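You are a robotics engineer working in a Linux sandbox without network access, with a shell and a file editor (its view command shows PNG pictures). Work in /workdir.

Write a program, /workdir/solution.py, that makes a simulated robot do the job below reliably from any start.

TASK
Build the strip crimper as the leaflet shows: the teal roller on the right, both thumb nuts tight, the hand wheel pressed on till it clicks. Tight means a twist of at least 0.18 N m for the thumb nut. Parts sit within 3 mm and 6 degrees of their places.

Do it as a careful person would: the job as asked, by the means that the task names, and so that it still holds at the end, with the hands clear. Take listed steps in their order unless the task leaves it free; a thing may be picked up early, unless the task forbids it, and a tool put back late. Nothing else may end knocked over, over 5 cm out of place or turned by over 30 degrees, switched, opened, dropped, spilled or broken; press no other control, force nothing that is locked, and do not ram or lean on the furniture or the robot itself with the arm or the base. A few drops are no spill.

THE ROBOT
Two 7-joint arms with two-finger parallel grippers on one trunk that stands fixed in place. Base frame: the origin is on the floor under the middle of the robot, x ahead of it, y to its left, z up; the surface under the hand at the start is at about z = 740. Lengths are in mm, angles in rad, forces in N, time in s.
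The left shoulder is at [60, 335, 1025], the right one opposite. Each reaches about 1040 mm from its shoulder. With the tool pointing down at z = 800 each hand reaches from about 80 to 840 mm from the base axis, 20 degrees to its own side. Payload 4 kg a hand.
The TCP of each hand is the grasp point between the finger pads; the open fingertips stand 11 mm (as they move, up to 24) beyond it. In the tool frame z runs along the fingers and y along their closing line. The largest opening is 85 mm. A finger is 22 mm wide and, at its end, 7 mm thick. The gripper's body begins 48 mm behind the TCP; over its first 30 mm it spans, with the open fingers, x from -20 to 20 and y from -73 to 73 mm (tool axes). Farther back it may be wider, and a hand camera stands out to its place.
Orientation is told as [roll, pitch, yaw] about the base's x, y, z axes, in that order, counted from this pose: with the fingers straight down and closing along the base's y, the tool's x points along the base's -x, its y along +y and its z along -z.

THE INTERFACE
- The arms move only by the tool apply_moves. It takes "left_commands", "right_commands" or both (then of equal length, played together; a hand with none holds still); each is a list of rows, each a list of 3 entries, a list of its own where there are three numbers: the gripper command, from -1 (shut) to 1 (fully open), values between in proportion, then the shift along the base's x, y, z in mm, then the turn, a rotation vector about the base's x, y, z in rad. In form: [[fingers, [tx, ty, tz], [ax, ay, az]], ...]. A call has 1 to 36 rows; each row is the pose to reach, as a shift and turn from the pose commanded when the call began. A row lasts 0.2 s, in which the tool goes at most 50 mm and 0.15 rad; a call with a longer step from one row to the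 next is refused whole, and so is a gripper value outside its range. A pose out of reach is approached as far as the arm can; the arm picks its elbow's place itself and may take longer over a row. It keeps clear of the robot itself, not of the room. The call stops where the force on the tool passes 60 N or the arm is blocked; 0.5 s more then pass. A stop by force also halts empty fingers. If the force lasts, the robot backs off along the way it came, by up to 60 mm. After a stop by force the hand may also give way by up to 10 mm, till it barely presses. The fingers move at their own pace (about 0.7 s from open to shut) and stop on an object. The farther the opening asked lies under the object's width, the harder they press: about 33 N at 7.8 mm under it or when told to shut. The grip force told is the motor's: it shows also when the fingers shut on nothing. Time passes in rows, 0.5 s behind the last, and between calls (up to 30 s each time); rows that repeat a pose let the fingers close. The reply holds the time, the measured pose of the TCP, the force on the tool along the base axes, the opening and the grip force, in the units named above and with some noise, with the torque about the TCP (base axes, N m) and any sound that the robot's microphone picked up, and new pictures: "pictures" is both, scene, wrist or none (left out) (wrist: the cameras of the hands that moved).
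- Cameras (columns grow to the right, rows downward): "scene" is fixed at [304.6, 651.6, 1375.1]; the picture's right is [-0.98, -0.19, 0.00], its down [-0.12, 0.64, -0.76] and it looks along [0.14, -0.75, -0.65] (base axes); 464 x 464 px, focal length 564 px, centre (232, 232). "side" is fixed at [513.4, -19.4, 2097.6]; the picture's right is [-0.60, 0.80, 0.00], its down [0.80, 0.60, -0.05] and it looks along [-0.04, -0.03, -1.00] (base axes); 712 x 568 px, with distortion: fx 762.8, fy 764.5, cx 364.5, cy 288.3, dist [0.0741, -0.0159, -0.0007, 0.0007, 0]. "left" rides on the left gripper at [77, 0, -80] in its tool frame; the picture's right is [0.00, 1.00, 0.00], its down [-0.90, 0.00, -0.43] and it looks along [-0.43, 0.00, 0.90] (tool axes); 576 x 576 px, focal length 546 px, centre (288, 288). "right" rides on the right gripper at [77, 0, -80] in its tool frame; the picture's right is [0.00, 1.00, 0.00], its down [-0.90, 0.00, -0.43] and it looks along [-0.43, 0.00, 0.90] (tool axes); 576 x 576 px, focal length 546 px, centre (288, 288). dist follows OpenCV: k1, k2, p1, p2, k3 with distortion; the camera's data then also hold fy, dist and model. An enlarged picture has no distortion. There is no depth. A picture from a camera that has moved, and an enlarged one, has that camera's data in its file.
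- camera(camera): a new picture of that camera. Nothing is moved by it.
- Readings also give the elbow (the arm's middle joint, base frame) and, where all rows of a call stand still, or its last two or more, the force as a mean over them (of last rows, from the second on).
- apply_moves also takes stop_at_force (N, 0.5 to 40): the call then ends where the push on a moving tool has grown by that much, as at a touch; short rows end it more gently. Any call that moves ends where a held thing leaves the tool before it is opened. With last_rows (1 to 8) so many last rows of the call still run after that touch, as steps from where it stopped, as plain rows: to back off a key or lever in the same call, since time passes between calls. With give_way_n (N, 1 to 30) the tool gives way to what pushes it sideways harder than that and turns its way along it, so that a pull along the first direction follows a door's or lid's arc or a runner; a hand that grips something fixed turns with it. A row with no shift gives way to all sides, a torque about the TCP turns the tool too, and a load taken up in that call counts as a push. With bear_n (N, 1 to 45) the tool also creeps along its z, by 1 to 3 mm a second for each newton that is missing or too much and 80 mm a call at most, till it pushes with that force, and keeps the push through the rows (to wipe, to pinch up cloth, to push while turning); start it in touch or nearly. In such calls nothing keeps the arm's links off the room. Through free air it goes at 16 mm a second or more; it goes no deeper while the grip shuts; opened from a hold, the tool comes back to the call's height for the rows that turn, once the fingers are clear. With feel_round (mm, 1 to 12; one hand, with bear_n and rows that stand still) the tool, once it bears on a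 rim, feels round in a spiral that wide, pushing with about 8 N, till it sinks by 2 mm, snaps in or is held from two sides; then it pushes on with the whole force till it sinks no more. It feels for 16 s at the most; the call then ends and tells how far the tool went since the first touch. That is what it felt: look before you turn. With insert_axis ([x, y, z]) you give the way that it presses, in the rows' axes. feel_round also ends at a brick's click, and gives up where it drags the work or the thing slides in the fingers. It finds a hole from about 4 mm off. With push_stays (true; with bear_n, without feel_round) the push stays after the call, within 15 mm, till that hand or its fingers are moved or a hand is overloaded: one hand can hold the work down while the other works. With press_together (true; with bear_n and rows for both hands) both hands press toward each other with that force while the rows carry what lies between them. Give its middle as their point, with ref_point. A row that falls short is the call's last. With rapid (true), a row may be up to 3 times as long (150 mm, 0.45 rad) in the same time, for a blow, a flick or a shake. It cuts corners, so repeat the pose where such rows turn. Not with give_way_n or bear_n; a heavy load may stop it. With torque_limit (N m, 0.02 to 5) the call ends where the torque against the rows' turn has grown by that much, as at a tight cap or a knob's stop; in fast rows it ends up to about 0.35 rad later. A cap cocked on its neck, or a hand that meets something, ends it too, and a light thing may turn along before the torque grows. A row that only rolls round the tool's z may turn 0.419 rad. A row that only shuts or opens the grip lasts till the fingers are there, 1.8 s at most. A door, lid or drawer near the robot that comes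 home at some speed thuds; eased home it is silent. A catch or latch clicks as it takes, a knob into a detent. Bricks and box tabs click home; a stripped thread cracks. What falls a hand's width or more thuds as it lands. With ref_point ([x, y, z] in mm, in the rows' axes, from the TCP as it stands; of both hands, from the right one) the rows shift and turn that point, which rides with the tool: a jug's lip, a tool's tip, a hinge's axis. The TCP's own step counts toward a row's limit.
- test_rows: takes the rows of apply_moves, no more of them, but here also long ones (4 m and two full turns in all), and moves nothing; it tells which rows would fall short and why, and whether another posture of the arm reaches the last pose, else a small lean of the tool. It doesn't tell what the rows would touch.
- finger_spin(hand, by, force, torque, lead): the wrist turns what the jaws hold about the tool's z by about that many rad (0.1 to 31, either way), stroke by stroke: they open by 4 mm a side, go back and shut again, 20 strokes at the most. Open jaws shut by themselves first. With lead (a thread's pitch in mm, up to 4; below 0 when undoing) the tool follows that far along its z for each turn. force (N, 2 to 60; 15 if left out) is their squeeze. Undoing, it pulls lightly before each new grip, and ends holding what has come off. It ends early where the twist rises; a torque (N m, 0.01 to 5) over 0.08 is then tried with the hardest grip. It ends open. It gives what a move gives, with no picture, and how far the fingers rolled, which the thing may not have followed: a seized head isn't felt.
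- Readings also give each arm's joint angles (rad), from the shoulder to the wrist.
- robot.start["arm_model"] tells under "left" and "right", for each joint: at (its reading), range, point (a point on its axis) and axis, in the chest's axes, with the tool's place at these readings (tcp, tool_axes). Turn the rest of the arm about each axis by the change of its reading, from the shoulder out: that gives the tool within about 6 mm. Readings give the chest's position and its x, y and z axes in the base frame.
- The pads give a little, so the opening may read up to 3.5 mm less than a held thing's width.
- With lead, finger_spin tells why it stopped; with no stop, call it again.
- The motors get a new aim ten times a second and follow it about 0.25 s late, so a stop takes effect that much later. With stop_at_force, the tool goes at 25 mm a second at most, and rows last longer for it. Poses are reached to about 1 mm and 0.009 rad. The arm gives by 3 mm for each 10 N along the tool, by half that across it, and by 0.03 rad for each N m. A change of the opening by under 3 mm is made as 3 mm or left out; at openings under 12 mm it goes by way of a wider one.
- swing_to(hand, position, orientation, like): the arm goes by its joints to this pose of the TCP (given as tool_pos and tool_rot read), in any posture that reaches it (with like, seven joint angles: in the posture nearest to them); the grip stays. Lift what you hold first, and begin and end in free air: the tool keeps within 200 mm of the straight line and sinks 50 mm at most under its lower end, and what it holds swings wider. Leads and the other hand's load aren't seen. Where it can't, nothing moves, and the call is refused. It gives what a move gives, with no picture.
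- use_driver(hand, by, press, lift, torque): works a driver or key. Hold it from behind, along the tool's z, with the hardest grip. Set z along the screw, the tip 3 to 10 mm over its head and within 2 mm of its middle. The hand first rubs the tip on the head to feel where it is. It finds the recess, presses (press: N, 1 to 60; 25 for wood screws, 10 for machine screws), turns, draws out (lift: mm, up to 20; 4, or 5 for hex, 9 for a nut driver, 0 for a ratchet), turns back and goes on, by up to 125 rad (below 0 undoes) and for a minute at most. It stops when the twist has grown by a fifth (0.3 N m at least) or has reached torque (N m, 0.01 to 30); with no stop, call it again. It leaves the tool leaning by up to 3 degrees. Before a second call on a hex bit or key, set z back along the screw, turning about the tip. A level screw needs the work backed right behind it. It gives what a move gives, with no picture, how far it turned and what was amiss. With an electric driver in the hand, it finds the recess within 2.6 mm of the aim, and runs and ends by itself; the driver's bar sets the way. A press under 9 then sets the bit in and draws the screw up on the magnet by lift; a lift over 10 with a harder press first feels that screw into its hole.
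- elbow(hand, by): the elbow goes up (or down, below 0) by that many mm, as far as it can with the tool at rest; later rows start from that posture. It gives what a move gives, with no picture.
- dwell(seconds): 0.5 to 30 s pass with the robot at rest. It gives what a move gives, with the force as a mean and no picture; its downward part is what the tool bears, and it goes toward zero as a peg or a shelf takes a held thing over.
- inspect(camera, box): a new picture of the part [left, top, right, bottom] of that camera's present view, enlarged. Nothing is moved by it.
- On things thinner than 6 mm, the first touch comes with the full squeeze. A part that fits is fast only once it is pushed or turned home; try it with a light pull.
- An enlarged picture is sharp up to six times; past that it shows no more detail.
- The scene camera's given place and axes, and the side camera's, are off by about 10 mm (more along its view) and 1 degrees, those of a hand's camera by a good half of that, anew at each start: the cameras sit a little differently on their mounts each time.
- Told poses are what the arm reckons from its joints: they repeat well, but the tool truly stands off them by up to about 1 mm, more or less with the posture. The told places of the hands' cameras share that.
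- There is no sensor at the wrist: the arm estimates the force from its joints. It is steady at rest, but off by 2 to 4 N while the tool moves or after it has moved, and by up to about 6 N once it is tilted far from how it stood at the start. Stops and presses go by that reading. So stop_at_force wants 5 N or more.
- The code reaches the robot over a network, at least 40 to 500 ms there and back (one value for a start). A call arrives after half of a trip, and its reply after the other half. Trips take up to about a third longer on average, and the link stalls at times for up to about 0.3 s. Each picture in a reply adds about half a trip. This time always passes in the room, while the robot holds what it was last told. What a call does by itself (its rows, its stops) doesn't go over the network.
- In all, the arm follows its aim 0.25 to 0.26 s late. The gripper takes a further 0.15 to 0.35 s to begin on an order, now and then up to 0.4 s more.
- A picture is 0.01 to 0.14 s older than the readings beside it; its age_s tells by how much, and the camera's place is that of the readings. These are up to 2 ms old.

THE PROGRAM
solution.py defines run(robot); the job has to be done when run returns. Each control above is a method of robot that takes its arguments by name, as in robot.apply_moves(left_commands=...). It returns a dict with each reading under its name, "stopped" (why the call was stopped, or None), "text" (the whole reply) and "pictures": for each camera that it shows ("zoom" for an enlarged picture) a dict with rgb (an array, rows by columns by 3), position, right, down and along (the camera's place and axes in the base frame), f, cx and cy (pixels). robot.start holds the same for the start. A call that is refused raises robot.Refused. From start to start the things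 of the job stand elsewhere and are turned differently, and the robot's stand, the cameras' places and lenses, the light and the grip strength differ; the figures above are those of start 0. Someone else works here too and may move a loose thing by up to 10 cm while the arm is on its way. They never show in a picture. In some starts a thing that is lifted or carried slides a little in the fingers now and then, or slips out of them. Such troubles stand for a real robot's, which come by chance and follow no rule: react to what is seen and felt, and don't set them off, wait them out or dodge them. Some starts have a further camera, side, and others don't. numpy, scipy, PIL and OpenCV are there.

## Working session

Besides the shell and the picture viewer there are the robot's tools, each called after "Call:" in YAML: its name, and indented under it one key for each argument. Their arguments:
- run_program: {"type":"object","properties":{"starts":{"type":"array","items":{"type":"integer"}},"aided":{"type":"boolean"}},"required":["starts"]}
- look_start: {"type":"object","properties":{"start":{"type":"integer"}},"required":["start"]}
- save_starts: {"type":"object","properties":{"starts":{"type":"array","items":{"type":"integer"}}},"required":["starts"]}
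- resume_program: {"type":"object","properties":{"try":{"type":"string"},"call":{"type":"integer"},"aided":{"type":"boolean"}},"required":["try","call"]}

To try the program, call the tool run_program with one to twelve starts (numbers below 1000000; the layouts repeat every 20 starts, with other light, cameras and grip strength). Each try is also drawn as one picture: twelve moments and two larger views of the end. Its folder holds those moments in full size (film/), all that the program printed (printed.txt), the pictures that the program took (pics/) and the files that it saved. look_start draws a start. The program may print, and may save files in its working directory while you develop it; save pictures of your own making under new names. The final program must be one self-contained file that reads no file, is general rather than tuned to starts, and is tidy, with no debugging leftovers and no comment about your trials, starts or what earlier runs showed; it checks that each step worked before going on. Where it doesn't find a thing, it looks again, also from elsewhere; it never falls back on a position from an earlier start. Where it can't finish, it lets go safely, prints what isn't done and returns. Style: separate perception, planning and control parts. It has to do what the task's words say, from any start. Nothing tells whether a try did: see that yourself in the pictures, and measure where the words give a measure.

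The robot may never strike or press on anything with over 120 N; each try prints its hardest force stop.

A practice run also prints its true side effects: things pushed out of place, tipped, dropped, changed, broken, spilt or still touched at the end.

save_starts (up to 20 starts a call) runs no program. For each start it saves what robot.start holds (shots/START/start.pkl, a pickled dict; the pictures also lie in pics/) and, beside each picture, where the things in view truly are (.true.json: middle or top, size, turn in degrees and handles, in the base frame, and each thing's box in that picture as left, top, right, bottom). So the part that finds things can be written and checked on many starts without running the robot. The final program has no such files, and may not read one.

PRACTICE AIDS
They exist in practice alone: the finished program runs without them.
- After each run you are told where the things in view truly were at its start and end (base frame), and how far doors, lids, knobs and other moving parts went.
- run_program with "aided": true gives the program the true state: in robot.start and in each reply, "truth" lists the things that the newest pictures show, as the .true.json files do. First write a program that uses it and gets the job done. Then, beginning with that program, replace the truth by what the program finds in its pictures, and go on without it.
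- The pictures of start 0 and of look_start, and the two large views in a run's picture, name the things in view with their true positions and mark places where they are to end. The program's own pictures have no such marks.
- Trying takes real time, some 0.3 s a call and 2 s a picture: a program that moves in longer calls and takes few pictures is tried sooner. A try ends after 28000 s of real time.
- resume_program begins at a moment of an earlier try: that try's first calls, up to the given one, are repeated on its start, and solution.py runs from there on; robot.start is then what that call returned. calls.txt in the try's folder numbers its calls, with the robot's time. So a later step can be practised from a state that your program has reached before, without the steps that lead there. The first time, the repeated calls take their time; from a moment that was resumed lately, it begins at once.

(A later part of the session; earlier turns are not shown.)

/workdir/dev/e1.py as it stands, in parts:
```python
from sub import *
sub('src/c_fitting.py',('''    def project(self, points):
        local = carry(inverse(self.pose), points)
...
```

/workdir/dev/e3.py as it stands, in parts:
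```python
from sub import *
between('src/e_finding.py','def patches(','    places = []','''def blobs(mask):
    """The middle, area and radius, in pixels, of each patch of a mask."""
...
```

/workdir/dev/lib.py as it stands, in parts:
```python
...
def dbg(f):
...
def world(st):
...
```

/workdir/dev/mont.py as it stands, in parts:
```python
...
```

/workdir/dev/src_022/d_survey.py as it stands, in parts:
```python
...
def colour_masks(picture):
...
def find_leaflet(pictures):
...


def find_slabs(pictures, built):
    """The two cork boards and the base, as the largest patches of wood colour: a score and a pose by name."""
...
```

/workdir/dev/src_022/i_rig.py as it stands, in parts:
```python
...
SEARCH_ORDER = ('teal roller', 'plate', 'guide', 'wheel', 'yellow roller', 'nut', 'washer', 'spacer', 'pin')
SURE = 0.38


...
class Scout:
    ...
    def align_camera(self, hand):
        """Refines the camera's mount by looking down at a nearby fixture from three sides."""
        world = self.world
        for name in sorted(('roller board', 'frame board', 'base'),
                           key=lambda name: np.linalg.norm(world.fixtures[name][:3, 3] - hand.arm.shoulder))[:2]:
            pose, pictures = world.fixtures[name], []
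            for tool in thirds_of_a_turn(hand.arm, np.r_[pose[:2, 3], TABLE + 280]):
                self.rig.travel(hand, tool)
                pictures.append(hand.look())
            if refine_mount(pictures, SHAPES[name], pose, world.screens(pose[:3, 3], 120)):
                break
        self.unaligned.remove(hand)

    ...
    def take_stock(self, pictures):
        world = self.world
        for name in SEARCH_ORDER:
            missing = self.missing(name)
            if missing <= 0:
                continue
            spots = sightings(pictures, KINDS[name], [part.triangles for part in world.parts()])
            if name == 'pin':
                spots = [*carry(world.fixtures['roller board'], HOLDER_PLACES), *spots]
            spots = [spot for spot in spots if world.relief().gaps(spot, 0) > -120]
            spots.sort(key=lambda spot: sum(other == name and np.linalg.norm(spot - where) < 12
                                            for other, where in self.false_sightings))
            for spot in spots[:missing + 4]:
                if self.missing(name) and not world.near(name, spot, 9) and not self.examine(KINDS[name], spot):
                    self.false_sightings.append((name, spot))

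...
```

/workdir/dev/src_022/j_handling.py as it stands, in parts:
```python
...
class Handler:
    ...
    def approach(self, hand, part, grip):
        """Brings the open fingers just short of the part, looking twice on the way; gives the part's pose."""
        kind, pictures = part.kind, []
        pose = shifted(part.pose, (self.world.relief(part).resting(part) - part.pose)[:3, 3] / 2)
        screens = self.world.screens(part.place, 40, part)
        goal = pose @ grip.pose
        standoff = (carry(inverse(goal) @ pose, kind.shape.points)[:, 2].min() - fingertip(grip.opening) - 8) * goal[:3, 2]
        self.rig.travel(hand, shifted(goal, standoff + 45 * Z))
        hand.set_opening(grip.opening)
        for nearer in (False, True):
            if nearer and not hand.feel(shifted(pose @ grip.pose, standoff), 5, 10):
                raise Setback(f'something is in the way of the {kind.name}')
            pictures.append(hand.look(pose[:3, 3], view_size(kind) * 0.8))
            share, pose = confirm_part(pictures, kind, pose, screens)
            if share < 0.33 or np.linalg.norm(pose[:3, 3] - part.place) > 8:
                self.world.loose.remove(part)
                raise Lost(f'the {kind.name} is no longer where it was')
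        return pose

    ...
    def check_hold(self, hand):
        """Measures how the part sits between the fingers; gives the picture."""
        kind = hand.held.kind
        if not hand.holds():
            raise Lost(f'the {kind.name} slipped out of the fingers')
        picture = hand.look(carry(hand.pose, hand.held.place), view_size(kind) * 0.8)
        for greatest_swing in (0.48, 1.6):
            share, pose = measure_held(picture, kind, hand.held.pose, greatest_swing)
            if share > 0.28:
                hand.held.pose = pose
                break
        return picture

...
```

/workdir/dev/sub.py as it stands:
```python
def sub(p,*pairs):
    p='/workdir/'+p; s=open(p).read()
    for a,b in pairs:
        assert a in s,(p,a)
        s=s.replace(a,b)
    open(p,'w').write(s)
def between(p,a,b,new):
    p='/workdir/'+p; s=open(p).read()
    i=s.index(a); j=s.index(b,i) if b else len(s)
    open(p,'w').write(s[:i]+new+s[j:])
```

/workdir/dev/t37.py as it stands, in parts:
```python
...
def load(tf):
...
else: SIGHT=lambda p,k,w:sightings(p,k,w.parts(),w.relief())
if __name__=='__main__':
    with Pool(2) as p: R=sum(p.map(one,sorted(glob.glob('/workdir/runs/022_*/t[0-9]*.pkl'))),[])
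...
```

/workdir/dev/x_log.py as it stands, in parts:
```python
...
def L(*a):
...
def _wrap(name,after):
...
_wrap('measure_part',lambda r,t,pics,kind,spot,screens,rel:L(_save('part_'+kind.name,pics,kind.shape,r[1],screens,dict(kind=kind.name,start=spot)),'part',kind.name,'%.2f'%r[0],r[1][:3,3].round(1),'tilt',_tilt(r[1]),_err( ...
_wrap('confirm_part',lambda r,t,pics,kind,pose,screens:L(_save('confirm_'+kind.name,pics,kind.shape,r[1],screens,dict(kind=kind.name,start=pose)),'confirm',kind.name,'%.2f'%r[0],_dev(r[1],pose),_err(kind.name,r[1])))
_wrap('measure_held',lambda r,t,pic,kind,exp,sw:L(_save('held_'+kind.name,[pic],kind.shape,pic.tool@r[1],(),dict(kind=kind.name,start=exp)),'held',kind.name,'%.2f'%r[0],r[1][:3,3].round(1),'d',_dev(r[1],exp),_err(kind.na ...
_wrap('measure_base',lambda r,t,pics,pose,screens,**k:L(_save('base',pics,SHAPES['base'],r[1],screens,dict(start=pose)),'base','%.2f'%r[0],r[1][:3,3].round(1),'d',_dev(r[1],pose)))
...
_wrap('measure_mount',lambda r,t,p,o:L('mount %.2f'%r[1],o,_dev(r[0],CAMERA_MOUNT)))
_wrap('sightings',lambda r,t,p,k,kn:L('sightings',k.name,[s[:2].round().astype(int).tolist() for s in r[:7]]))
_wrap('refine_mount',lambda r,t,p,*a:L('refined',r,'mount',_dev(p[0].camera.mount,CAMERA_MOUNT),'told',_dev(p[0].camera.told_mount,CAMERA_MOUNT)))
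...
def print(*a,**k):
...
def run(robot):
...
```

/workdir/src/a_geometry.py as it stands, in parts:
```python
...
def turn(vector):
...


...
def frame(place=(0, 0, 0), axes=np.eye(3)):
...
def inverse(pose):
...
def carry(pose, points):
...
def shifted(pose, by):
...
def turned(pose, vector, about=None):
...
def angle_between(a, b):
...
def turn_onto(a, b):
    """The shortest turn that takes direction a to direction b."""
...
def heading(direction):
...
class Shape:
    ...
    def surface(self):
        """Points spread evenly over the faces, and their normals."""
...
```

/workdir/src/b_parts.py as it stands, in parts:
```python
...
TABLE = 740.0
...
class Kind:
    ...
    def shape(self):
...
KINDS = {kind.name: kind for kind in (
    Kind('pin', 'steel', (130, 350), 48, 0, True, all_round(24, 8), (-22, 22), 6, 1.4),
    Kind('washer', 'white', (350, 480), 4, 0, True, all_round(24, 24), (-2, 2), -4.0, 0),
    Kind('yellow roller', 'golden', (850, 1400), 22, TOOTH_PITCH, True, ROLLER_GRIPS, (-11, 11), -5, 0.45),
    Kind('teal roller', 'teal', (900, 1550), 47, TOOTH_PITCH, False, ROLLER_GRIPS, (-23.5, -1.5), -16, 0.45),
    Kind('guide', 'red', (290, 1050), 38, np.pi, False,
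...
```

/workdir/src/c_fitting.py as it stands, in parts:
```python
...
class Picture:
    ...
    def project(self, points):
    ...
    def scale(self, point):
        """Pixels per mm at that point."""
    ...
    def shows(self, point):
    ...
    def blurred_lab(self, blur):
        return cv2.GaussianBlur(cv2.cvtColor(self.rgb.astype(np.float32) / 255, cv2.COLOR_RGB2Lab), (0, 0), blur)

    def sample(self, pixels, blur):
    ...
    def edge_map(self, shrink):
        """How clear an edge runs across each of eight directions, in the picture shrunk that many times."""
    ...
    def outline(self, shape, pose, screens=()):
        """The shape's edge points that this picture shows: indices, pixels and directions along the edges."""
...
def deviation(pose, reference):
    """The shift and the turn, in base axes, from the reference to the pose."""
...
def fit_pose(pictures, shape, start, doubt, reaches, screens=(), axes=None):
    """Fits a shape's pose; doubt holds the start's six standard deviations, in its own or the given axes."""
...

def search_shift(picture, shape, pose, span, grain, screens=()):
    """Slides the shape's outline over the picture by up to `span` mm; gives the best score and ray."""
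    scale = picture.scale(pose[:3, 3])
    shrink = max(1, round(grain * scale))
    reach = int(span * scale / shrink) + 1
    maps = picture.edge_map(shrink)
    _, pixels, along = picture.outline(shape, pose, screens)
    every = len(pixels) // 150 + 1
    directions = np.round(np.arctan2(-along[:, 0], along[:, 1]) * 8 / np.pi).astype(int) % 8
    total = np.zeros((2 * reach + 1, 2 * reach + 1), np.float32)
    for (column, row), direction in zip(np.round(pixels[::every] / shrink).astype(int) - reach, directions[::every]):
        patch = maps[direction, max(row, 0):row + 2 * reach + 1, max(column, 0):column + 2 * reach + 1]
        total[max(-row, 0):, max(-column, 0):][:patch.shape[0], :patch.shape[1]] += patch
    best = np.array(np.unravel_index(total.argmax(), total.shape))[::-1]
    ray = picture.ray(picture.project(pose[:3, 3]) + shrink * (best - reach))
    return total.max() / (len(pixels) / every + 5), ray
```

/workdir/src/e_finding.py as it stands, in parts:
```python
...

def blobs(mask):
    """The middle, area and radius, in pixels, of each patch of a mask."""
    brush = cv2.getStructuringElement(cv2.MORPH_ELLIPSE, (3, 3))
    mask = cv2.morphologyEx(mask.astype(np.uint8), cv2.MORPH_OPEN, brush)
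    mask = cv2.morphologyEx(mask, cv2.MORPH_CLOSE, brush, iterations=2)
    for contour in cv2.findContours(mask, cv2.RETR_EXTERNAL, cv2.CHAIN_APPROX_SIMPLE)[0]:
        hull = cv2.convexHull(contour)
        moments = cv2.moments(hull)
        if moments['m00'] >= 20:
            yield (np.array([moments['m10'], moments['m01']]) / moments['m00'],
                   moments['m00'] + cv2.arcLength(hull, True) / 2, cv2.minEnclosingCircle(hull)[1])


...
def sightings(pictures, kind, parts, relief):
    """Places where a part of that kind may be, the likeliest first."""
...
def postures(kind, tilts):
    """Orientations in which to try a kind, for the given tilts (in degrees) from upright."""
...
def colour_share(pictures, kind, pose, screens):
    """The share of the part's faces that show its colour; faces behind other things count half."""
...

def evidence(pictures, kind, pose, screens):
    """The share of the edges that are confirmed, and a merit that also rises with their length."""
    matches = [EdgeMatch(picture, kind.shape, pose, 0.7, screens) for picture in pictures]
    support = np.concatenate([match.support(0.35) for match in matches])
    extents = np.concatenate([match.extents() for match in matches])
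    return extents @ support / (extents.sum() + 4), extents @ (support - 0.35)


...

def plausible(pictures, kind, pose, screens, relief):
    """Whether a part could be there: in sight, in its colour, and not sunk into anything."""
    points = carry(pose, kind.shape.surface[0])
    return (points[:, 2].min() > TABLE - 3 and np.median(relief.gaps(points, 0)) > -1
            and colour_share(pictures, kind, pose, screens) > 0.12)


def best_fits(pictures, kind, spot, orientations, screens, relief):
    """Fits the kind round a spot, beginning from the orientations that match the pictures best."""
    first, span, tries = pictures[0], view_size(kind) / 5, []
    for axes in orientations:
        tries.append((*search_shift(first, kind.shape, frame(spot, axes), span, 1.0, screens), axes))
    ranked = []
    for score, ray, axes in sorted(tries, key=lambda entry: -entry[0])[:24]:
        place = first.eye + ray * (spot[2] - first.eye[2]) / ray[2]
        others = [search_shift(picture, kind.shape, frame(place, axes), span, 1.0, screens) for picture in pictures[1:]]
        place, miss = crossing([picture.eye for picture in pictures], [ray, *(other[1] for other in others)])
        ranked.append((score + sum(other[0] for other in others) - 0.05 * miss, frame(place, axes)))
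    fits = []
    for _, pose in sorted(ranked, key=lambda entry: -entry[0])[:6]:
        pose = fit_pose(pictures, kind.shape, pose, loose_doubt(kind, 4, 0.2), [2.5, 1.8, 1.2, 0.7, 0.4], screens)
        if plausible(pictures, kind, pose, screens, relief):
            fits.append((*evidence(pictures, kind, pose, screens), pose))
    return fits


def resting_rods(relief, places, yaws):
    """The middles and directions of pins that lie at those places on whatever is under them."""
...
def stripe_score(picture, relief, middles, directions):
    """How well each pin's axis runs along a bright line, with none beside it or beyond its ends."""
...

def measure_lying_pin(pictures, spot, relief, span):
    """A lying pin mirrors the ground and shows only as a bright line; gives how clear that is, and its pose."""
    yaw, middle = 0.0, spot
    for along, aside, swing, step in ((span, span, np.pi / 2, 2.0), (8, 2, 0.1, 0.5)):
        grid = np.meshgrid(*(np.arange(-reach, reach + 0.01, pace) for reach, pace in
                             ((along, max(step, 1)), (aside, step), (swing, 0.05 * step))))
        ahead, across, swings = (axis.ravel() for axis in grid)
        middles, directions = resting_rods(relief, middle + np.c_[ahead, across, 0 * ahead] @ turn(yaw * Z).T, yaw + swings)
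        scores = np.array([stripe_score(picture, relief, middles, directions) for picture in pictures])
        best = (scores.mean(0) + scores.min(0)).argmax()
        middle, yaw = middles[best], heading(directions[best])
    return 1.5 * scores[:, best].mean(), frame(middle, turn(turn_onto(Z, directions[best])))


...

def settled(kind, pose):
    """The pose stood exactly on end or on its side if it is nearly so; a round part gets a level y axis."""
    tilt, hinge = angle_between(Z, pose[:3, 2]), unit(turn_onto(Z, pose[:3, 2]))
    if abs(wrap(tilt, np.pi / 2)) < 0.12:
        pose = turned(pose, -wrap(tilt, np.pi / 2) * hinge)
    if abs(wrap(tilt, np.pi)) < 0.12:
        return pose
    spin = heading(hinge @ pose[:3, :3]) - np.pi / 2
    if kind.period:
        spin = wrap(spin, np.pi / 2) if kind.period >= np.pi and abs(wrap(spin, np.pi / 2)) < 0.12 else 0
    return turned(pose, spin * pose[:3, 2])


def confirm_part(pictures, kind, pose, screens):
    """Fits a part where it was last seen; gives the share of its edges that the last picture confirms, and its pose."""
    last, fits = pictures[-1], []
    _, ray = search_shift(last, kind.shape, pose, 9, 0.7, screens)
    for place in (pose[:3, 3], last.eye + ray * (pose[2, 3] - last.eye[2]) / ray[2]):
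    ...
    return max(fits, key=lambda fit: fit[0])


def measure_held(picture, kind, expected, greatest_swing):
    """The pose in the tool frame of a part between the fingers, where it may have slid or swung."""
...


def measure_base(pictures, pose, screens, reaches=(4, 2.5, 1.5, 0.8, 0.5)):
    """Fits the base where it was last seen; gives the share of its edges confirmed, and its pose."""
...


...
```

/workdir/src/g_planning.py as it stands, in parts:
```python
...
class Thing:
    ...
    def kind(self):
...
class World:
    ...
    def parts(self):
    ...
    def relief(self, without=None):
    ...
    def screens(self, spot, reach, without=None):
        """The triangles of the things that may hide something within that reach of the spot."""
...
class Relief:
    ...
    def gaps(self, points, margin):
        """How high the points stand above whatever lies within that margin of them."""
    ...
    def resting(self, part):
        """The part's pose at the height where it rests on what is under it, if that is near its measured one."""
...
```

```bash
cd /workdir/dev; cat > e4.py <<'E'
from sub import *
between('src/e_finding.py','def measure_lying_pin(','def settled(','''def measure_lying_pin(pictures, start, relief, span):
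    """A lying pin mirrors the ground and shows only as a bright line; gives how clear that is, and its pose."""
    middle, yaw = start[:3, 3], 0.0
    for along, aside, swing, step in ((span, span, np.pi / 2, 2.0), (8, 2, 0.1, 0.5)):
        grid = np.meshgrid(*(np.arange(-reach, reach + 0.01, pace) for reach, pace in
                             ((along, max(step, 1)), (aside, step), (swing, 0.05 * step))))
        ahead, across, swings = (axis.ravel() for axis in grid)
        middles, directions = resting_rods(relief, middle + np.c_[ahead, across, 0 * ahead] @ turn(yaw * Z).T, yaw + swings)
        scores = np.array([stripe_score(picture, relief, middles, directions) for picture in pictures])
        best = (scores.mean(0) + scores.min(0)).argmax()
        middle, yaw = middles[best], heading(directions[best])
    direction = directions[best] * np.copysign(1, directions[best] @ start[:3, 2])
    return 0.85 * scores[:, best].mean(), frame(middle, turn(turn_onto(start[:3, 2], direction)) @ start[:3, :3])


def measure_part(pictures, kind, spot, screens, relief):
    """The pose of a part near that spot, from two close pictures, and the share of its edges confirmed."""
    fits = [(0.0, -np.inf, frame(spot))]
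    for tilts in ((0, 180), (90,), (18, 42), (65, 138, 162)):
        fits += best_fits(pictures, kind, spot, postures(kind, tilts), screens, relief)
        share, _, pose = max(fits, key=lambda fit: fit[1])
        if share > 0.6:
            break
        if kind.name == 'pin' and 0 in tilts:
            lying = measure_lying_pin(pictures, frame(spot), relief, 18)
            if lying[0] > max(share, SURE):
                return lying
    return share, pose


''')
sub('src/e_finding.py',('''def plausible(pictures, kind, pose, screens, relief):
    """Whether a part could be there: in sight, in its colour, and not sunk into anything."""
    points = carry(pose, kind.shape.surface[0])
    return (points[:, 2].min() > TABLE - 3 and np.median(relief.gaps(points, 0)) > -1
            and colour_share(pictures, kind, pose, screens) > 0.12)
''','''def supported(kind, pose, relief):
    """Whether a part could rest there, neither sunk into anything nor afloat."""
    points = carry(pose, kind.shape.surface[0])
    return points[:, 2].min() > TABLE - 3 and np.median(relief.gaps(points, 0)) > -1 and relief.gaps(points, 4).min() < 30
'''),('''        if plausible(pictures, kind, pose, screens, relief):
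            fits.append((*evidence(pictures, kind, pose, screens), pose))
''','''        coloured = colour_share(pictures, kind, pose, screens)
        if coloured > 0.1 and supported(kind, pose, relief):
            share, merit = evidence(pictures, kind, pose, screens)
            fits.append((share, merit + COLOUR_MERIT * coloured * kind.radius, pose))
'''),('''def confirm_part(pictures, kind, pose, screens):
    """Fits a part where it was last seen; gives the share of its edges that the last picture confirms, and its pose."""
    last, fits = pictures[-1], []
''','''def confirm_part(pictures, kind, pose, screens, relief):
    """Fits a part where it was last seen; gives the share of its edges that the last picture confirms, and its pose."""
    if kind.name == 'pin' and abs(pose[2, 2]) < 0.75:
        share, pose = measure_lying_pin(pictures, pose, relief, 6)
        return 1.3 * share, pose
    last, fits = pictures[-1], []
'''),('''def blobs(''','''SURE = 0.38  # the share of a part's edges that has to be confirmed
COLOUR_MERIT = 5


def blobs('''))
sub('src/i_rig.py',('SURE = 0.38\n',''),
('''        world = self.world
        for name in SEARCH_ORDER:''','''        world = self.world
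        for part in list(world.loose):
            showing = [picture for picture in pictures if picture.shows(part.place)]
            if len(showing) > 1 and colour_share(showing, part.kind, part.pose, []) < 0.09:
                world.loose.remove(part)
        for name in SEARCH_ORDER:'''),
('''            spots = sightings(pictures, KINDS[name], [part.triangles for part in world.parts()])
''','''            spots = sightings(pictures, KINDS[name], world.parts(), world.relief())
'''),
('''            spots = [spot for spot in spots if world.relief().gaps(spot, 0) > -120]
''',''))
sub('src/j_handling.py',('''        kind, pictures = part.kind, []
        pose = shifted(part.pose, (self.world.relief(part).resting(part) - part.pose)[:3, 3] / 2)
''','''        kind, relief, pictures = part.kind, self.world.relief(part), []
        pose = shifted(part.pose, (relief.resting(part) - part.pose)[:3, 3] / 2)
'''),('confirm_part(pictures, kind, pose, screens)','confirm_part(pictures, kind, pose, screens, relief)'))
sub('dev/x_log.py',("_wrap('confirm_part',lambda r,t,pics,kind,pose,screens:","_wrap('confirm_part',lambda r,t,pics,kind,pose,screens,rel:"),("lambda r,t,p,k,kn:L('sightings'","lambda r,t,p,k,kn,rel:L('sightings'"))
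E
python e4.py; time python t33.py
```

```text
start27/d022 pin 0.46 [1.7 1.5 0. ] tilt 90/90 z 744 OK 1s
start29/d044 teal roller 0.63 [ 11.9 -20.7   9.6] tilt 67/113 z 764 BAD 6s
81 good 80 time 0.9
real	0m41.045s
user	1m17.269s
sys	0m0.866s
```

View /workdir/dev/m.png

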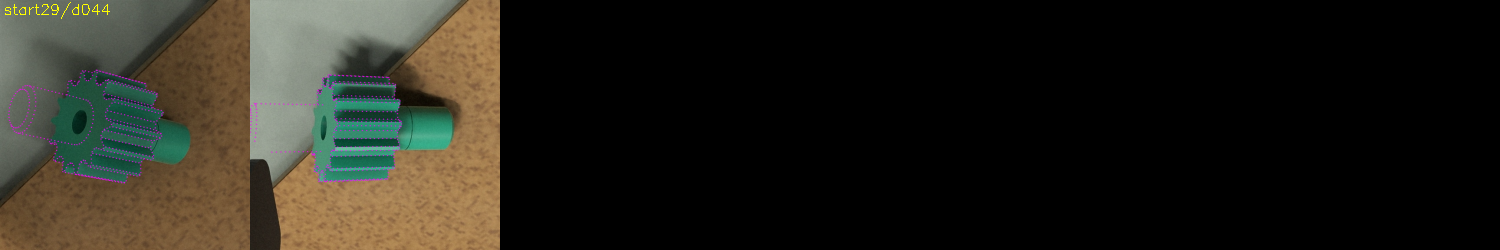

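```bash
cd /workdir/dev; python - <<'E'
from sub import *
sub('src/e_finding.py',("((0, 180), (90,), (18, 42), (65, 138, 162))","((0, 180), (67, 90, 113), (18, 42, 138, 162))"))
E
time python t33.py; cd /workdir; grep -h " held " runs/01[56]_*/log.txt runs/022_*/log.txt | awk '{k=$5; s=$6; if(s!~/^0\.|^1\./){k=$5"_"$6; s=$7}; n[k]++; if(s<0.45)l[k]++; if(s<0.28)ll[k]++; if($0~/SLID/)sl[k]++} END{for(k in n)print k,n[k],l[k]+0,ll[k]+0,sl[k]+0}'; grep " held .*SLID" runs/01[56]_*/log.txt runs/022_*/log.txt | sed 's/runs.//; s/.log.txt:/ /' | cut -c1-190
```

```text
start27/d022 pin 0.46 [1.7 1.5 0. ] tilt 90/90 z 744 OK 1s
81 good 81 time 0.8
spacer 183 77 3 6
thumb_nut: 5 0 0 0
guide 108 0 0 3
wheel:_the 1 0 0 0
spacer:_the 1 0 0 0
wheel 30 0 0 1
nut 75 0 0 1
washer 105 0 0 0
strip_guide: 3 0 0 0
10,_'feel_round': 5 0 0 0
plate 42 0 0 2
yellow_roller 45 0 0 1
axle_pin: 1 0 0 0
teal_roller 48 0 0 0
pin 122 0 0 1
|_stopped 16 0 0 0
left_arm 2 0 0 0
plate:_the 1 0 0 0
015_start20 [218 537s] d051 held yellow roller 0.74 [ 0.3  0.  15.9] d [ 0.3 -0.1 -2.1  0.2 -0.6  0.3] ERR [-0.5 -0.2 -0.3] truetilt 0 SLID
015_start21 [788 1571s] d133 held spacer 0.47 [-3.5 -0.1 23.5] d [-3.4 -0.1  1.5  0.1  0.7 -0.1] ERR [ 3.2  2.6 -2.6] truetilt 0 SLID
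015_start27 [511 1217s] d123 held nut 0.76 [ 0.7  0.1 23.8] d [-1.7  0.1  3.1 -0.3 -2.1  1.9] ERR [ 1.8  0.6 -0.9] truetilt 37 SLID
015_start30 [315 798s] d075 held guide 0.55 [-3.  -0.1 30.2] d [-3.1 -0.3  5.3 -0.3 24.5  0.6] ERR [ 2.9 -0.2 -1.9] truetilt 2 SLID
015_start30 [320 806s] d077 held guide 0.69 [-0.3  0.2 28.8] d [  2.6   0.3  -1.4   0.  -22.8  -0.3] ERR [ 0.9 -0.7 -0.5] truetilt 23 SLID
015_start30 [578 1841s] d139 held wheel 0.79 [-0.4 -0.1 22.6] d [ 0.   0.1  2.6 -0.2  0.2 -0. ] ERR [-0.9 -0.4 -0.1] truetilt 0 SLID
015_start31 [329 752s] d072 held guide 0.68 [-1.4  0.2 29.2] d [-0.7  0.   2.8 -0.5  1.1 -1. ] ERR [-0.4 -1.2 -1.4] truetilt 1 SLID
016_start21 [306 523s] d046 held pin 0.64 [-0.8  0.  35.9] d [-0.7  0.   4.9  0.   0.8  0. ] ERR [-1.3 -0.9 -2.6] truetilt 1 SLID
016_start21 [1492 2361s] d212 held spacer 0.61 [-4.2 -0.1 23.5] d [-5.8 -0.1  1.5  0.7 -0.9 -0. ] ERR [ 3.1 -2.4 -2.1] truetilt 1 SLID
016_start21 [1521 2406s] d220 held plate 0.80 [-2.2 -0.1 21.2] d [-1.8 -0.1  0.7  0.1 -0.1  0.1] ERR [ 0.1  3.9 -2.9] truetilt 0 SLID
016_start26 [666 1323s] d122 held plate 0.83 [-0.3  0.  24.2] d [-0.   0.   3.6  0.1 -1.4 -0.1] ERR [-0.1 -1.2 -0.4] truetilt 1 SLID
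022_start22 [392 738s] d085 held spacer 0.23 [-6.7 -0.4 26.2] d [-6.7 -0.5  3.9 -0.2 25.8  0.3] ERR [-0.  -7.1 -6.8] truetilt 0 SLID
022_start22 [392 738s] d086 held spacer 0.23 [-1.5  1.  18.9] d [-1.5  0.9 -3.4 -0.6 43.6  1. ] ERR [ 0.8 -1.8  0.5] truetilt 0 SLID
022_start22 [396 743s] d088 held spacer 0.20 [-1.5  0.1 18.4] d [-1.5  0.  -3.9 -0.  28.7  0.1] ERR [-0.2 -1.8  0.8] truetilt 0 SLID
022_start22 [396 743s] d089 held spacer 0.35 [-0.3 -0.8 18. ] d [-0.4 -0.9 -4.3 -0.2 43.   0.3] ERR [-1.1 -0.8  1.2] truetilt 0 SLID
real	0m34.951s
user	1m3.645s
sys	0m1.829s
```

```bash
cd /workdir; grep -n "d08[3-9]\|d09[01]" runs/022_start22/log.txt | cut -c1-170; python dev/mont.py 4 380 runs/022_start22/d08[4589]*.jpg runs/015_start30/d07[57]*.jpg runs/015_start21/d133*.jpg runs/016_start21/d212*.jpg
```

```text
172:[384 724s] d083 confirm spacer 0.39 [ 0.  -0.  -0.1 -0.1 -0.   0.3] ERR [-1.   0.6  0.9] truetilt 0
174:[388 732s] d084 held spacer 0.34 [ 0.1  0.1 22.3] d [ 0.1  0.1  0.5 -0.  -0.2 -0. ] ERR [-0.9  0.1  0.2] truetilt 0 
176:[392 738s] d085 held spacer 0.23 [-6.7 -0.4 26.2] d [-6.7 -0.5  3.9 -0.2 25.8  0.3] ERR [-0.  -7.1 -6.8] truetilt 0 SLID
177:[392 738s] d086 held spacer 0.23 [-1.5  1.  18.9] d [-1.5  0.9 -3.4 -0.6 43.6  1. ] ERR [ 0.8 -1.8  0.5] truetilt 0 SLID
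178:[393 738s] d087 base 0.56 [ 434.1 -127.   763.2] d [-0.5 -0.8  0.1 -0.2 -0.1 -0. ]
180:[396 743s] d088 held spacer 0.20 [-1.5  0.1 18.4] d [-1.5  0.  -3.9 -0.  28.7  0.1] ERR [-0.2 -1.8  0.8] truetilt 0 SLID
181:[396 743s] d089 held spacer 0.35 [-0.3 -0.8 18. ] d [-0.4 -0.9 -4.3 -0.2 43.   0.3] ERR [-1.1 -0.8  1.2] truetilt 0 SLID
182:[397 743s] d090 base 0.59 [ 434.2 -127.3  763.2] d [ 0.1 -0.2 -0.1 -0.1 -0.  -0. ]
188:[405 764s] d091 held spacer 0.39 [-0.4 -0.8 17.9] d [-0.   0.  -0.1  0.  -0.  -0. ] ERR [-0.9  0.6  1.5] truetilt 43 
```

View /workdir/dev/m.png

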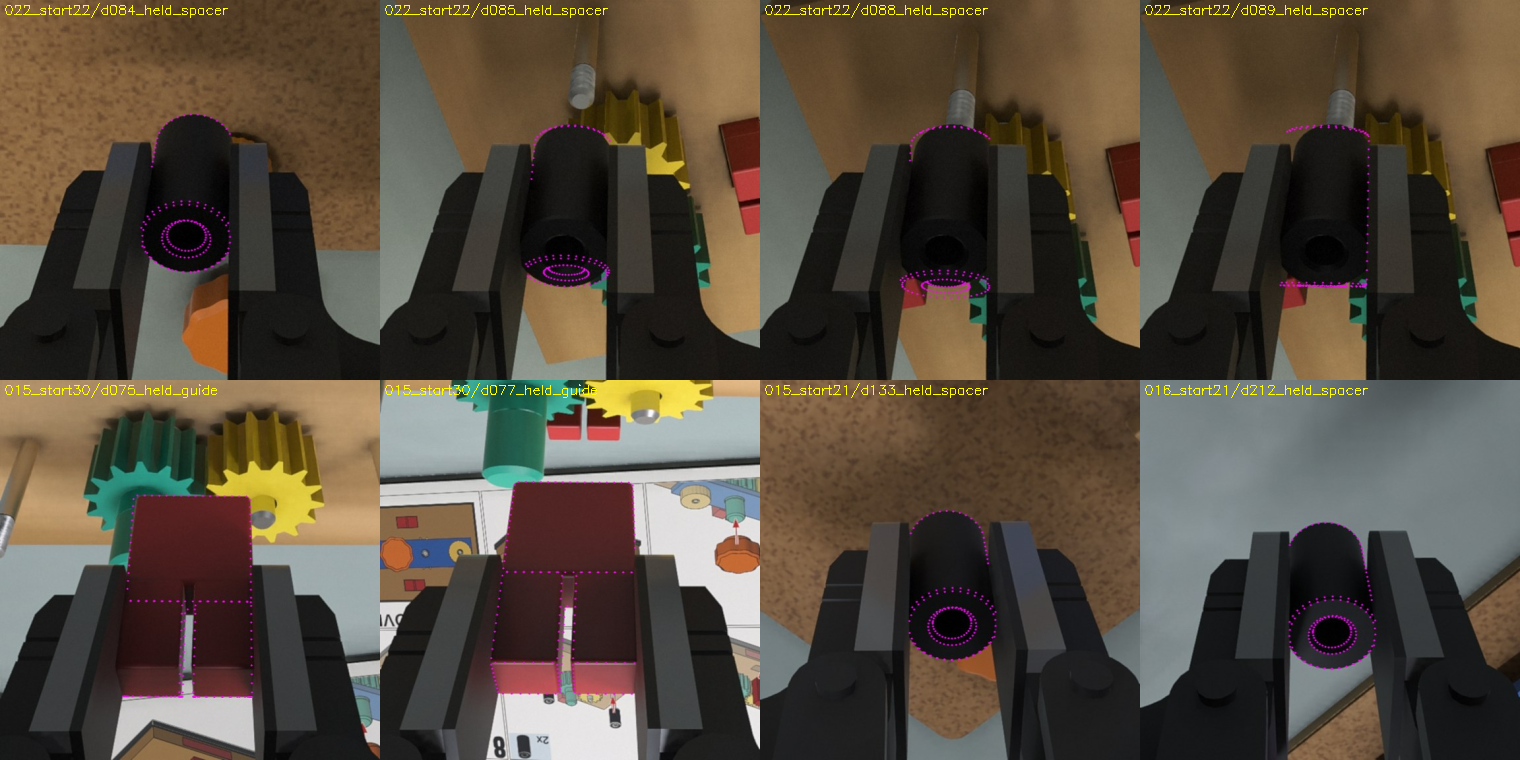

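```bash
cd /workdir/dev; cat > t39.py <<'E'
from lib import *
import lib,time,re
from multiprocessing import Pool
BADF=('022_start22/d085','022_start22/d086','022_start22/d088','022_start22/d089','022_start22/d091','015_start30/d075')
def one(a):
    f,mode=a; d=dbg(f); k=KINDS[d['kind']]; p=d['pics'][0]; true=inverse(p.tool)@d['pose']
    rng=np.random.default_rng(abs(hash((f[14:],)))%1 + int(re.findall(r'd(\d+)_',f)[0]))
    exp=true
    if mode>=1:
        a=rng.uniform(0,2*np.pi); exp=shifted(true,rng.uniform(2,6.5)*np.array([np.cos(a),0,np.sin(a)]))
    if mode==2: exp=turned(true,rng.choice([-1,1])*rng.uniform(.12,.45)*Y,np.array([0,0,12.]))
    t0=time.process_time(); s,pose=HELD(p,k,exp); dt=time.process_time()-t0
    low=lambda P: carry(P,np.array([0,0,-k.height/2]))
    return f[14:30],k.name,mode,s,low(pose)-low(true),np.degrees(angle_between(pose[:3,2],true[:3,2])),dt
def HELD(p,k,exp):
    if measure_held.__code__.co_argcount==3: return measure_held(p,k,exp)
    for g in (.48,1.6):
        s,pose=measure_held(p,k,exp,g)
        if s>.28: return s,pose
    return s,exp
if __name__=='__main__':
    F=[]
    for n in (sys.argv[1:] or KINDS):
        G=[f for f in sorted(glob.glob('/workdir/runs/0[12][256]_*/d*_held_%s.pkl'%n.replace(' ','-'))) if not any(b in f for b in BADF) and f[14:17]>='015']
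        F+=G[::max(1,len(G)//(45 if n in('spacer','guide') else 16))]
    with Pool(2) as p: R=p.map(one,[(f,m) for f in F for m in(0,1,2)],4)
    for n in KINDS:
        o=[]
        for m in (0,1,2):
            r=[x for x in R if x[1]==n and x[2]==m]
            if r: o.append('n%d bad %d gross %d ex %.2f s %.2f/%.2f'%(len(r),sum(abs(x[4][0])>1 or x[5]>3.5 for x in r),sum(abs(x[4][0])>2.5 or x[5]>8 for x in r),np.median([abs(x[4][0]) for x in r]),np.median([x[3] for x in r]),min(x[3] for x in r)))
        if o: print('%-14s'%n,' | '.join(o),'%.1fs'%np.mean([x[6] for x in R if x[1]==n]))
    pickle.dump(R,open('r39.pkl','wb'))
E
time python t39.py
```

```text
pin            n18 bad 0 gross 0 ex 0.02 s 0.67/0.53 | n18 bad 10 gross 5 ex 1.35 s 0.61/0.46 | n18 bad 4 gross 4 ex 0.70 s 0.67/0.16 0.2s
washer         n18 bad 0 gross 0 ex 0.02 s 0.70/0.61 | n18 bad 3 gross 0 ex 0.28 s 0.70/0.59 | n18 bad 4 gross 0 ex 0.40 s 0.70/0.59 0.2s
yellow roller  n23 bad 0 gross 0 ex 0.03 s 0.76/0.68 | n23 bad 0 gross 0 ex 0.05 s 0.76/0.71 | n23 bad 0 gross 0 ex 0.05 s 0.76/0.71 0.3s
teal roller    n16 bad 0 gross 0 ex 0.03 s 0.66/0.58 | n16 bad 0 gross 0 ex 0.05 s 0.66/0.58 | n16 bad 0 gross 0 ex 0.05 s 0.67/0.58 0.4s
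guide          n54 bad 0 gross 0 ex 0.03 s 0.62/0.53 | n54 bad 6 gross 3 ex 0.33 s 0.63/0.47 | n54 bad 13 gross 4 ex 0.35 s 0.65/0.55 0.2s
spacer         n60 bad 0 gross 0 ex 0.03 s 0.46/0.37 | n60 bad 23 gross 15 ex 0.32 s 0.46/0.15 | n60 bad 29 gross 28 ex 0.79 s 0.40/0.19 0.3s
plate          n21 bad 0 gross 0 ex 0.01 s 0.79/0.74 | n21 bad 0 gross 0 ex 0.02 s 0.78/0.74 | n21 bad 0 gross 0 ex 0.02 s 0.79/0.74 0.3s
nut            n19 bad 0 gross 0 ex 0.02 s 0.70/0.55 | n19 bad 4 gross 0 ex 0.58 s 0.72/0.58 | n19 bad 2 gross 0 ex 0.46 s 0.71/0.60 0.2s
wheel          n30 bad 0 gross 0 ex 0.02 s 0.74/0.63 | n30 bad 1 gross 0 ex 0.07 s 0.73/0.65 | n30 bad 0 gross 0 ex 0.04 s 0.74/0.65 0.2s
real	1m46.913s
user	3m25.317s
sys	0m5.439s
```

```bash
cd /workdir/dev; cat > e5.py <<'E'
from sub import *
between('src/e_finding.py','def measure_held(','def measure_base(','''def search_slide(picture, shape, pose, span):
    """Slides a held part between the finger pads by up to `span` mm; gives the best score and pose."""
    shrink = max(1, round(0.5 * picture.scale(pose[:3, 3])))
    index, _, along = picture.outline(shape, pose)
    steps = np.arange(-span, span + 0.1, 0.6)
    slides = np.stack(np.meshgrid(steps, [0], steps), -1).reshape(-1, 3) @ picture.tool[:3, :3].T
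    every = len(index) // 200 + 1
    pixels = picture.project(carry(pose, shape.points[index[::every]]) + slides[:, None])
    maps = picture.edge_map(shrink)
    column, row = np.clip((pixels / shrink).round().astype(int), 0, maps.shape[1] - 1).transpose(2, 0, 1)
    scores = maps[edge_directions(along[::every]), row, column].sum(1) * every
    return scores.max(), shifted(pose, slides[scores.argmax()])


def measure_held(picture, kind, expected):
    """The pose in the tool frame of a part between the fingers, where it may have slid or, less likely, swung."""
    axes, start = picture.tool[:3, :3], picture.tool @ expected

    def fit(guess, doubt, handicap):
        pose = fit_pose([picture], kind.shape, guess, doubt, [1.2, 0.7, 0.4, 0.3], axes=axes)
        share, merit = evidence([picture], kind, pose, (), BASELINE)
        return merit * (1 - handicap), share, pose

    fits = [fit(start, [0.5, 0.2, 0.5, 0.005, 0.01, 0.01], 0),
            fit(search_slide(picture, kind.shape, start, 10)[1], [1.5, 0.3, 1.5, 0.005, 0.015, 0.01], H1)]
    for greatest in (0.5, 1.6):
        tries = [search_slide(picture, kind.shape, turned(start, swing * axes[:, 1], carry(picture.tool, 14 * Z)), 8)
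                 for swing in np.arange(0.08, greatest, 0.08) * np.array([[-1], [1]])]
    _, share, pose = max(fits, key=lambda fit: fit[0])
    return share, inverse(picture.tool) @ pose


''')
sub('src/e_finding.py',('''        tries = [search_slide(picture, kind.shape, turned(start, swing * axes[:, 1], carry(picture.tool, 14 * Z)), 8)
                 for swing in np.arange(0.08, greatest, 0.08) * np.array([[-1], [1]])]
    _, share, pose = max(fits, key=lambda fit: fit[0])
''','''        tries = [search_slide(picture, kind.shape, turned(start, swing * axes[:, 1], carry(picture.tool, 14 * Z)), 7)
                 for swing in np.outer(np.arange(0.08, greatest, 0.08), (-1, 1)).ravel()]
        fits += [fit(guess, [2, 0.5, 2, 0.02, 0.06, 0.05], H2) for _, guess in sorted(tries, key=lambda entry: -entry[0])[:3]]
        _, share, pose = max(fits, key=lambda fit: fit[0])
        if share > 0.3:
            break
'''),('def evidence(pictures, kind, pose, screens):','def evidence(pictures, kind, pose, screens, chance=0.35):'),('(support - 0.35)','(support - chance)'),
('COLOUR_MERIT = 5\n','''COLOUR_MERIT = 5
import os
BASELINE, H1, H2, DARK = eval(os.environ.get('PAR', '0.2,0.06,0.18,0'))
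'''))
sub('src/c_fitting.py',('''    directions = np.round(np.arctan2(-along[:, 0], along[:, 1]) * 8 / np.pi).astype(int) % 8
''','''    directions = edge_directions(along)
'''),('''def search_shift(''','''def edge_directions(along):
    """For directions along edges, the layers of a picture's edge map that suit them."""
    return np.round(np.arctan2(-along[:, 0], along[:, 1]) * 8 / np.pi).astype(int) % 8


def search_shift('''),
('''        return cv2.GaussianBlur(cv2.cvtColor(self.rgb.astype(np.float32) / 255, cv2.COLOR_RGB2Lab), (0, 0), blur)
''','''        """The picture's Lab colours, with the contrast among the darkest ones raised."""
        lab = cv2.cvtColor(self.rgb.astype(np.float32) / 255, cv2.COLOR_RGB2Lab)
        lab[..., 0] -= DARK * np.exp(-lab[..., 0] / 8)
        return cv2.GaussianBlur(lab, (0, 0), blur)
'''))
E
python e5.py; for p in 0.2,0.06,0.18,0 0.2,0.06,0.18,20; do echo $p; PAR=$p python t39.py pin guide spacer nut washer; done
```

```text
0.2,0.06,0.18,0
pin            n18 bad 0 gross 0 ex 0.02 s 0.67/0.57 | n18 bad 1 gross 0 ex 0.35 s 0.68/0.50 | n18 bad 6 gross 3 ex 0.69 s 0.66/0.46 0.2s
washer         n18 bad 0 gross 0 ex 0.03 s 0.70/0.62 | n18 bad 1 gross 0 ex 0.31 s 0.69/0.62 | n18 bad 1 gross 0 ex 0.43 s 0.70/0.61 0.3s
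guide          n54 bad 0 gross 0 ex 0.03 s 0.63/0.53 | n54 bad 1 gross 1 ex 0.18 s 0.63/0.50 | n54 bad 5 gross 2 ex 0.30 s 0.63/0.51 0.2s
spacer         n60 bad 0 gross 0 ex 0.04 s 0.46/0.37 | n60 bad 1 gross 1 ex 0.34 s 0.46/0.37 | n60 bad 15 gross 15 ex 0.29 s 0.45/0.20 0.3s
nut            n19 bad 0 gross 0 ex 0.03 s 0.70/0.55 | n19 bad 6 gross 0 ex 0.60 s 0.71/0.58 | n19 bad 4 gross 0 ex 0.43 s 0.71/0.59 0.2s
0.2,0.06,0.18,20
pin            n18 bad 0 gross 0 ex 0.02 s 0.69/0.55 | n18 bad 1 gross 0 ex 0.34 s 0.69/0.53 | n18 bad 6 gross 3 ex 0.67 s 0.68/0.48 0.2s
washer         n18 bad 0 gross 0 ex 0.02 s 0.71/0.63 | n18 bad 1 gross 0 ex 0.25 s 0.70/0.63 | n18 bad 1 gross 0 ex 0.48 s 0.71/0.63 0.2s
guide          n54 bad 0 gross 0 ex 0.04 s 0.65/0.59 | n54 bad 2 gross 1 ex 0.26 s 0.65/0.52 | n54 bad 7 gross 2 ex 0.40 s 0.66/0.57 0.2s
spacer         n60 bad 0 gross 0 ex 0.07 s 0.62/0.46 | n60 bad 1 gross 1 ex 0.44 s 0.61/0.44 | n60 bad 2 gross 2 ex 0.36 s 0.62/0.31 0.2s
nut            n19 bad 0 gross 0 ex 0.03 s 0.71/0.55 | n19 bad 5 gross 0 ex 0.42 s 0.71/0.58 | n19 bad 4 gross 0 ex 0.42 s 0.72/0.59 0.2s
```

```bash
cd /workdir/dev; for p in 0.2,0.05,0.12,32; do echo $p; PAR=$p python t39.py; done; python - <<'E'
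import pickle,numpy as np
for x in pickle.load(open('r39.pkl','rb')):
    if abs(x[4][0])>1.5 or x[5]>3.5: print(x[:3],'%.2f'%x[3],x[4].round(1),'%.0f'%x[5])
E
cat > t40.py <<'E'
from lib import *
for b,s in (('022_start22/d085',0),('022_start22/d088',0),('015_start30/d075',0)):
    d=dbg(glob.glob('/workdir/runs/'+b+'*.pkl')[0]); p=d['pics'][0]
    sh,pose=measure_held(p,KINDS[d['kind']],d['start']); print(b,sh,(deviation(pose,d['start']).ravel()*[1,1,1,57,57,57]).round(1))
E
PAR=0.2,0.05,0.12,32 python t40.py
```

```text
0.2,0.05,0.12,32
pin            n18 bad 0 gross 0 ex 0.02 s 0.70/0.59 | n18 bad 1 gross 0 ex 0.32 s 0.69/0.55 | n18 bad 4 gross 3 ex 0.54 s 0.70/0.50 0.2s
washer         n18 bad 0 gross 0 ex 0.03 s 0.72/0.63 | n18 bad 1 gross 0 ex 0.26 s 0.71/0.63 | n18 bad 1 gross 0 ex 0.48 s 0.72/0.63 0.2s
yellow roller  n23 bad 0 gross 0 ex 0.03 s 0.77/0.70 | n23 bad 0 gross 0 ex 0.08 s 0.77/0.71 | n23 bad 0 gross 0 ex 0.07 s 0.77/0.72 0.3s
teal roller    n16 bad 0 gross 0 ex 0.02 s 0.72/0.64 | n16 bad 0 gross 0 ex 0.07 s 0.73/0.64 | n16 bad 0 gross 0 ex 0.05 s 0.72/0.64 0.3s
guide          n54 bad 2 gross 1 ex 0.06 s 0.66/0.61 | n54 bad 3 gross 2 ex 0.27 s 0.67/0.53 | n54 bad 9 gross 2 ex 0.36 s 0.67/0.59 0.2s
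spacer         n60 bad 0 gross 0 ex 0.08 s 0.67/0.47 | n60 bad 1 gross 1 ex 0.42 s 0.66/0.46 | n60 bad 1 gross 1 ex 0.39 s 0.67/0.58 0.2s
plate          n21 bad 0 gross 0 ex 0.02 s 0.80/0.74 | n21 bad 0 gross 0 ex 0.02 s 0.79/0.75 | n21 bad 0 gross 0 ex 0.02 s 0.80/0.74 0.3s
nut            n19 bad 1 gross 0 ex 0.03 s 0.72/0.59 | n19 bad 5 gross 0 ex 0.59 s 0.71/0.58 | n19 bad 4 gross 0 ex 0.40 s 0.72/0.60 0.2s
wheel          n30 bad 0 gross 0 ex 0.02 s 0.78/0.69 | n30 bad 0 gross 0 ex 0.04 s 0.78/0.69 | n30 bad 0 gross 0 ex 0.08 s 0.78/0.70 0.2s
('015_start27/d033', 'pin', 2) 0.50 [ 4.  -0.1  4.3] 12
('016_start21/d046', 'pin', 1) 0.55 [ 1.5 -0.  -1.7] 0
('016_start23/d031', 'pin', 2) 0.72 [-2.7 -0.   5.3] 2
('022_start21/d026', 'pin', 2) 0.55 [-2.9 -0.1  2.3] 1
('015_start20/d080', 'guide', 2) 0.61 [ 2.4  0.  -0.9] 18
('015_start22/d086', 'guide', 0) 0.64 [3.2 0.  2.8] 12
('015_start22/d086', 'guide', 1) 0.64 [ 3.3 -0.   2.6] 12
('015_start22/d086', 'guide', 2) 0.60 [ 3.6 -0.1  1.9] 12
('015_start25/d071', 'guide', 2) 0.61 [ 0.8 -0.2  1.1] 4
('015_start30/d069', 'guide', 2) 0.64 [1.1 0.2 0.7] 4
('016_start23/d089', 'guide', 1) 0.53 [-3.   0.   3.6] 0
('022_start22/d094', 'spacer', 1) 0.46 [-14.1  -0.1  15.4] 27
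('022_start22/d094', 'spacer', 2) 0.63 [-10.8   0.5   8.2] 40
022_start22/d085 0.6444674315508664 [-0.6 -0.1 -2.2 -0.   0.4 -0. ]
022_start22/d088 0.6154164246405891 [-0.5 -0.1 -2.4 -0.   0.2 -0. ]
015_start30/d075 0.7042868781131488 [-0.2  0.   3.6 -0.1  1.1  0.3]
```

```bash
cd /workdir/dev; python - <<'E'
from sub import *
sub('src/e_finding.py',('''import os
BASELINE, H1, H2, DARK = eval(os.environ.get('PAR', '0.2,0.06,0.18,0'))
''',''),('(), BASELINE)','(), 0.2)'),(', H1)',', 0.05)'),('''        fits += [fit(guess, [2, 0.5, 2, 0.02, 0.06, 0.05], H2) for _, guess in sorted(tries, key=lambda entry: -entry[0])[:3]]
''','''        tries.sort(key=lambda entry: -entry[0])
        fits += [fit(guess, [2, 0.5, 2, 0.02, 0.06, 0.05], 0.18) for _, guess in tries[:3]]
'''))
sub('src/c_fitting.py',('DARK *','30 *'))
sub('src/j_handling.py',('''        for greatest_swing in (0.48, 1.6):
            share, pose = measure_held(picture, kind, hand.held.pose, greatest_swing)
            if share > 0.28:
                hand.held.pose = pose
                break
''','''        share, pose = measure_held(picture, kind, hand.held.pose)
        if share > 0.3:
            hand.held.pose = pose
'''))
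sub('dev/x_log.py',("lambda r,t,pic,kind,exp,sw:","lambda r,t,pic,kind,exp:"))
E
python t33.py; cat > t41.py <<'E'
from lib import *
import re
from multiprocessing import Pool
def one(run):
    S=sorted(glob.glob(run+'/s[0-9]*.pkl')); st=sorted(glob.glob(run+'/state_*.pkl'),key=lambda f:int(re.findall(r'_(\d+)\.pkl',f)[0]))
    if len(S)<3: return None
    d=dbg(S[2]); ref=d['fixtures']; pics=d['pics']
    if not ref: return None
    s,leaf=find_leaflet(pics); out=[run[14:],'leaf %.2f %.0f'%(s,np.linalg.norm((leaf-ref['leaflet'])[:2,3]))]
    for p in pics: p.screens.append(Thing('leaflet',leaf).triangles); p.masks=colour_masks(p)
    for n,(s,pose) in find_slabs(pics,[]).items():
        e=deviation(pose,ref[n]); out.append('%s %.2f %.0f %.0f'%(n[:5],s,np.linalg.norm(e[0]),np.degrees(e[1][2])))
    return ' | '.join(out)
if __name__=='__main__':
    with Pool(2) as p: print('\n'.join(filter(None,p.map(one,sorted(glob.glob('/workdir/runs/01[56]_*')+glob.glob('/workdir/runs/022_*'))))))
E
time python t41.py
```

```text
start27/d022 pin 0.46 [1.7 1.5 0. ] tilt 90/90 z 744 OK 1s
81 good 81 time 0.7
015_start21 | leaf 0.80 2 | rolle 0.78 0 0 | frame 1.00 0 -180 | base 0.52 1 -0
015_start22 | leaf 0.82 3 | rolle 0.76 0 0 | frame 1.00 0 -180 | base 0.65 1 -0
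015_start24 | leaf 0.85 0 | rolle 0.73 1 -0 | frame 0.63 1 0 | base 0.60 1 0
015_start27 | leaf 0.90 0 | rolle 0.84 0 0 | frame 1.00 0 180 | base 0.80 1 0
015_start31 | leaf 0.91 2 | rolle 0.82 0 0 | frame 0.59 0 0 | base 0.62 1 0
015_start33 | leaf 0.83 1 | rolle 0.75 0 -0 | frame 1.00 1 -180 | base 0.83 0 -0
016_start21 | leaf 0.60 583 | rolle 0.73 0 -0 | frame 1.00 5 180 | base 0.84 1 0
016_start23 | leaf 0.89 1 | rolle 0.69 1 0 | frame 1.00 0 180 | base 0.86 1 -0
016_start26 | leaf 0.79 2 | rolle 0.66 3 0 | frame 1.00 0 180 | base 0.85 0 -0
016_start28 | leaf 0.91 1 | rolle 0.74 2 -0 | frame 1.00 0 180 | base 0.85 1 -0
016_start32 | leaf 0.02 523 | rolle 0.71 0 0 | frame 1.00 1 -180 | base 0.84 1 0
016_start33 | leaf 0.33 478 | rolle 0.75 0 0 | frame 1.00 0 -180 | base 0.88 0 0
016_start34 | leaf 0.86 3 | rolle 0.70 2 -0 | frame 1.00 0 -0 | base 0.77 1 0
016_start35 | leaf 0.75 0 | rolle 0.72 0 -0 | frame 1.00 0 180 | base 0.83 0 0
022_start21 | leaf 0.62 565 | rolle 0.73 0 -0 | frame 1.00 1 0 | base 0.82 0 0
022_start22 | leaf 0.03 538 | rolle 0.68 1 0 | frame 1.00 0 0 | base 0.81 0 0
022_start24 | leaf 0.03 563 | rolle 0.69 0 0 | frame 1.00 2 -0 | base 0.86 1 0
022_start27 | leaf 0.01 481 | rolle 0.69 1 0 | frame 1.00 1 0 | base 0.80 0 0
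022_start29 | leaf 0.95 0 | rolle 0.75 0 0 | frame 1.00 2 -0 | base 0.87 1 1
022_start30 | leaf 0.84 1 | rolle 0.68 1 0 | frame 1.00 0 0 | base 0.83 0 0
022_start31 | leaf 0.91 1 | rolle 0.75 0 0 | frame 1.00 2 -0 | base 0.71 0 -0
022_start36 | leaf 0.83 1 | rolle 0.66 501 -177 | frame 1.00 501 177 | base 0.85 1 -0
real	1m57.982s
user	3m49.426s
sys	0m1.710s
```

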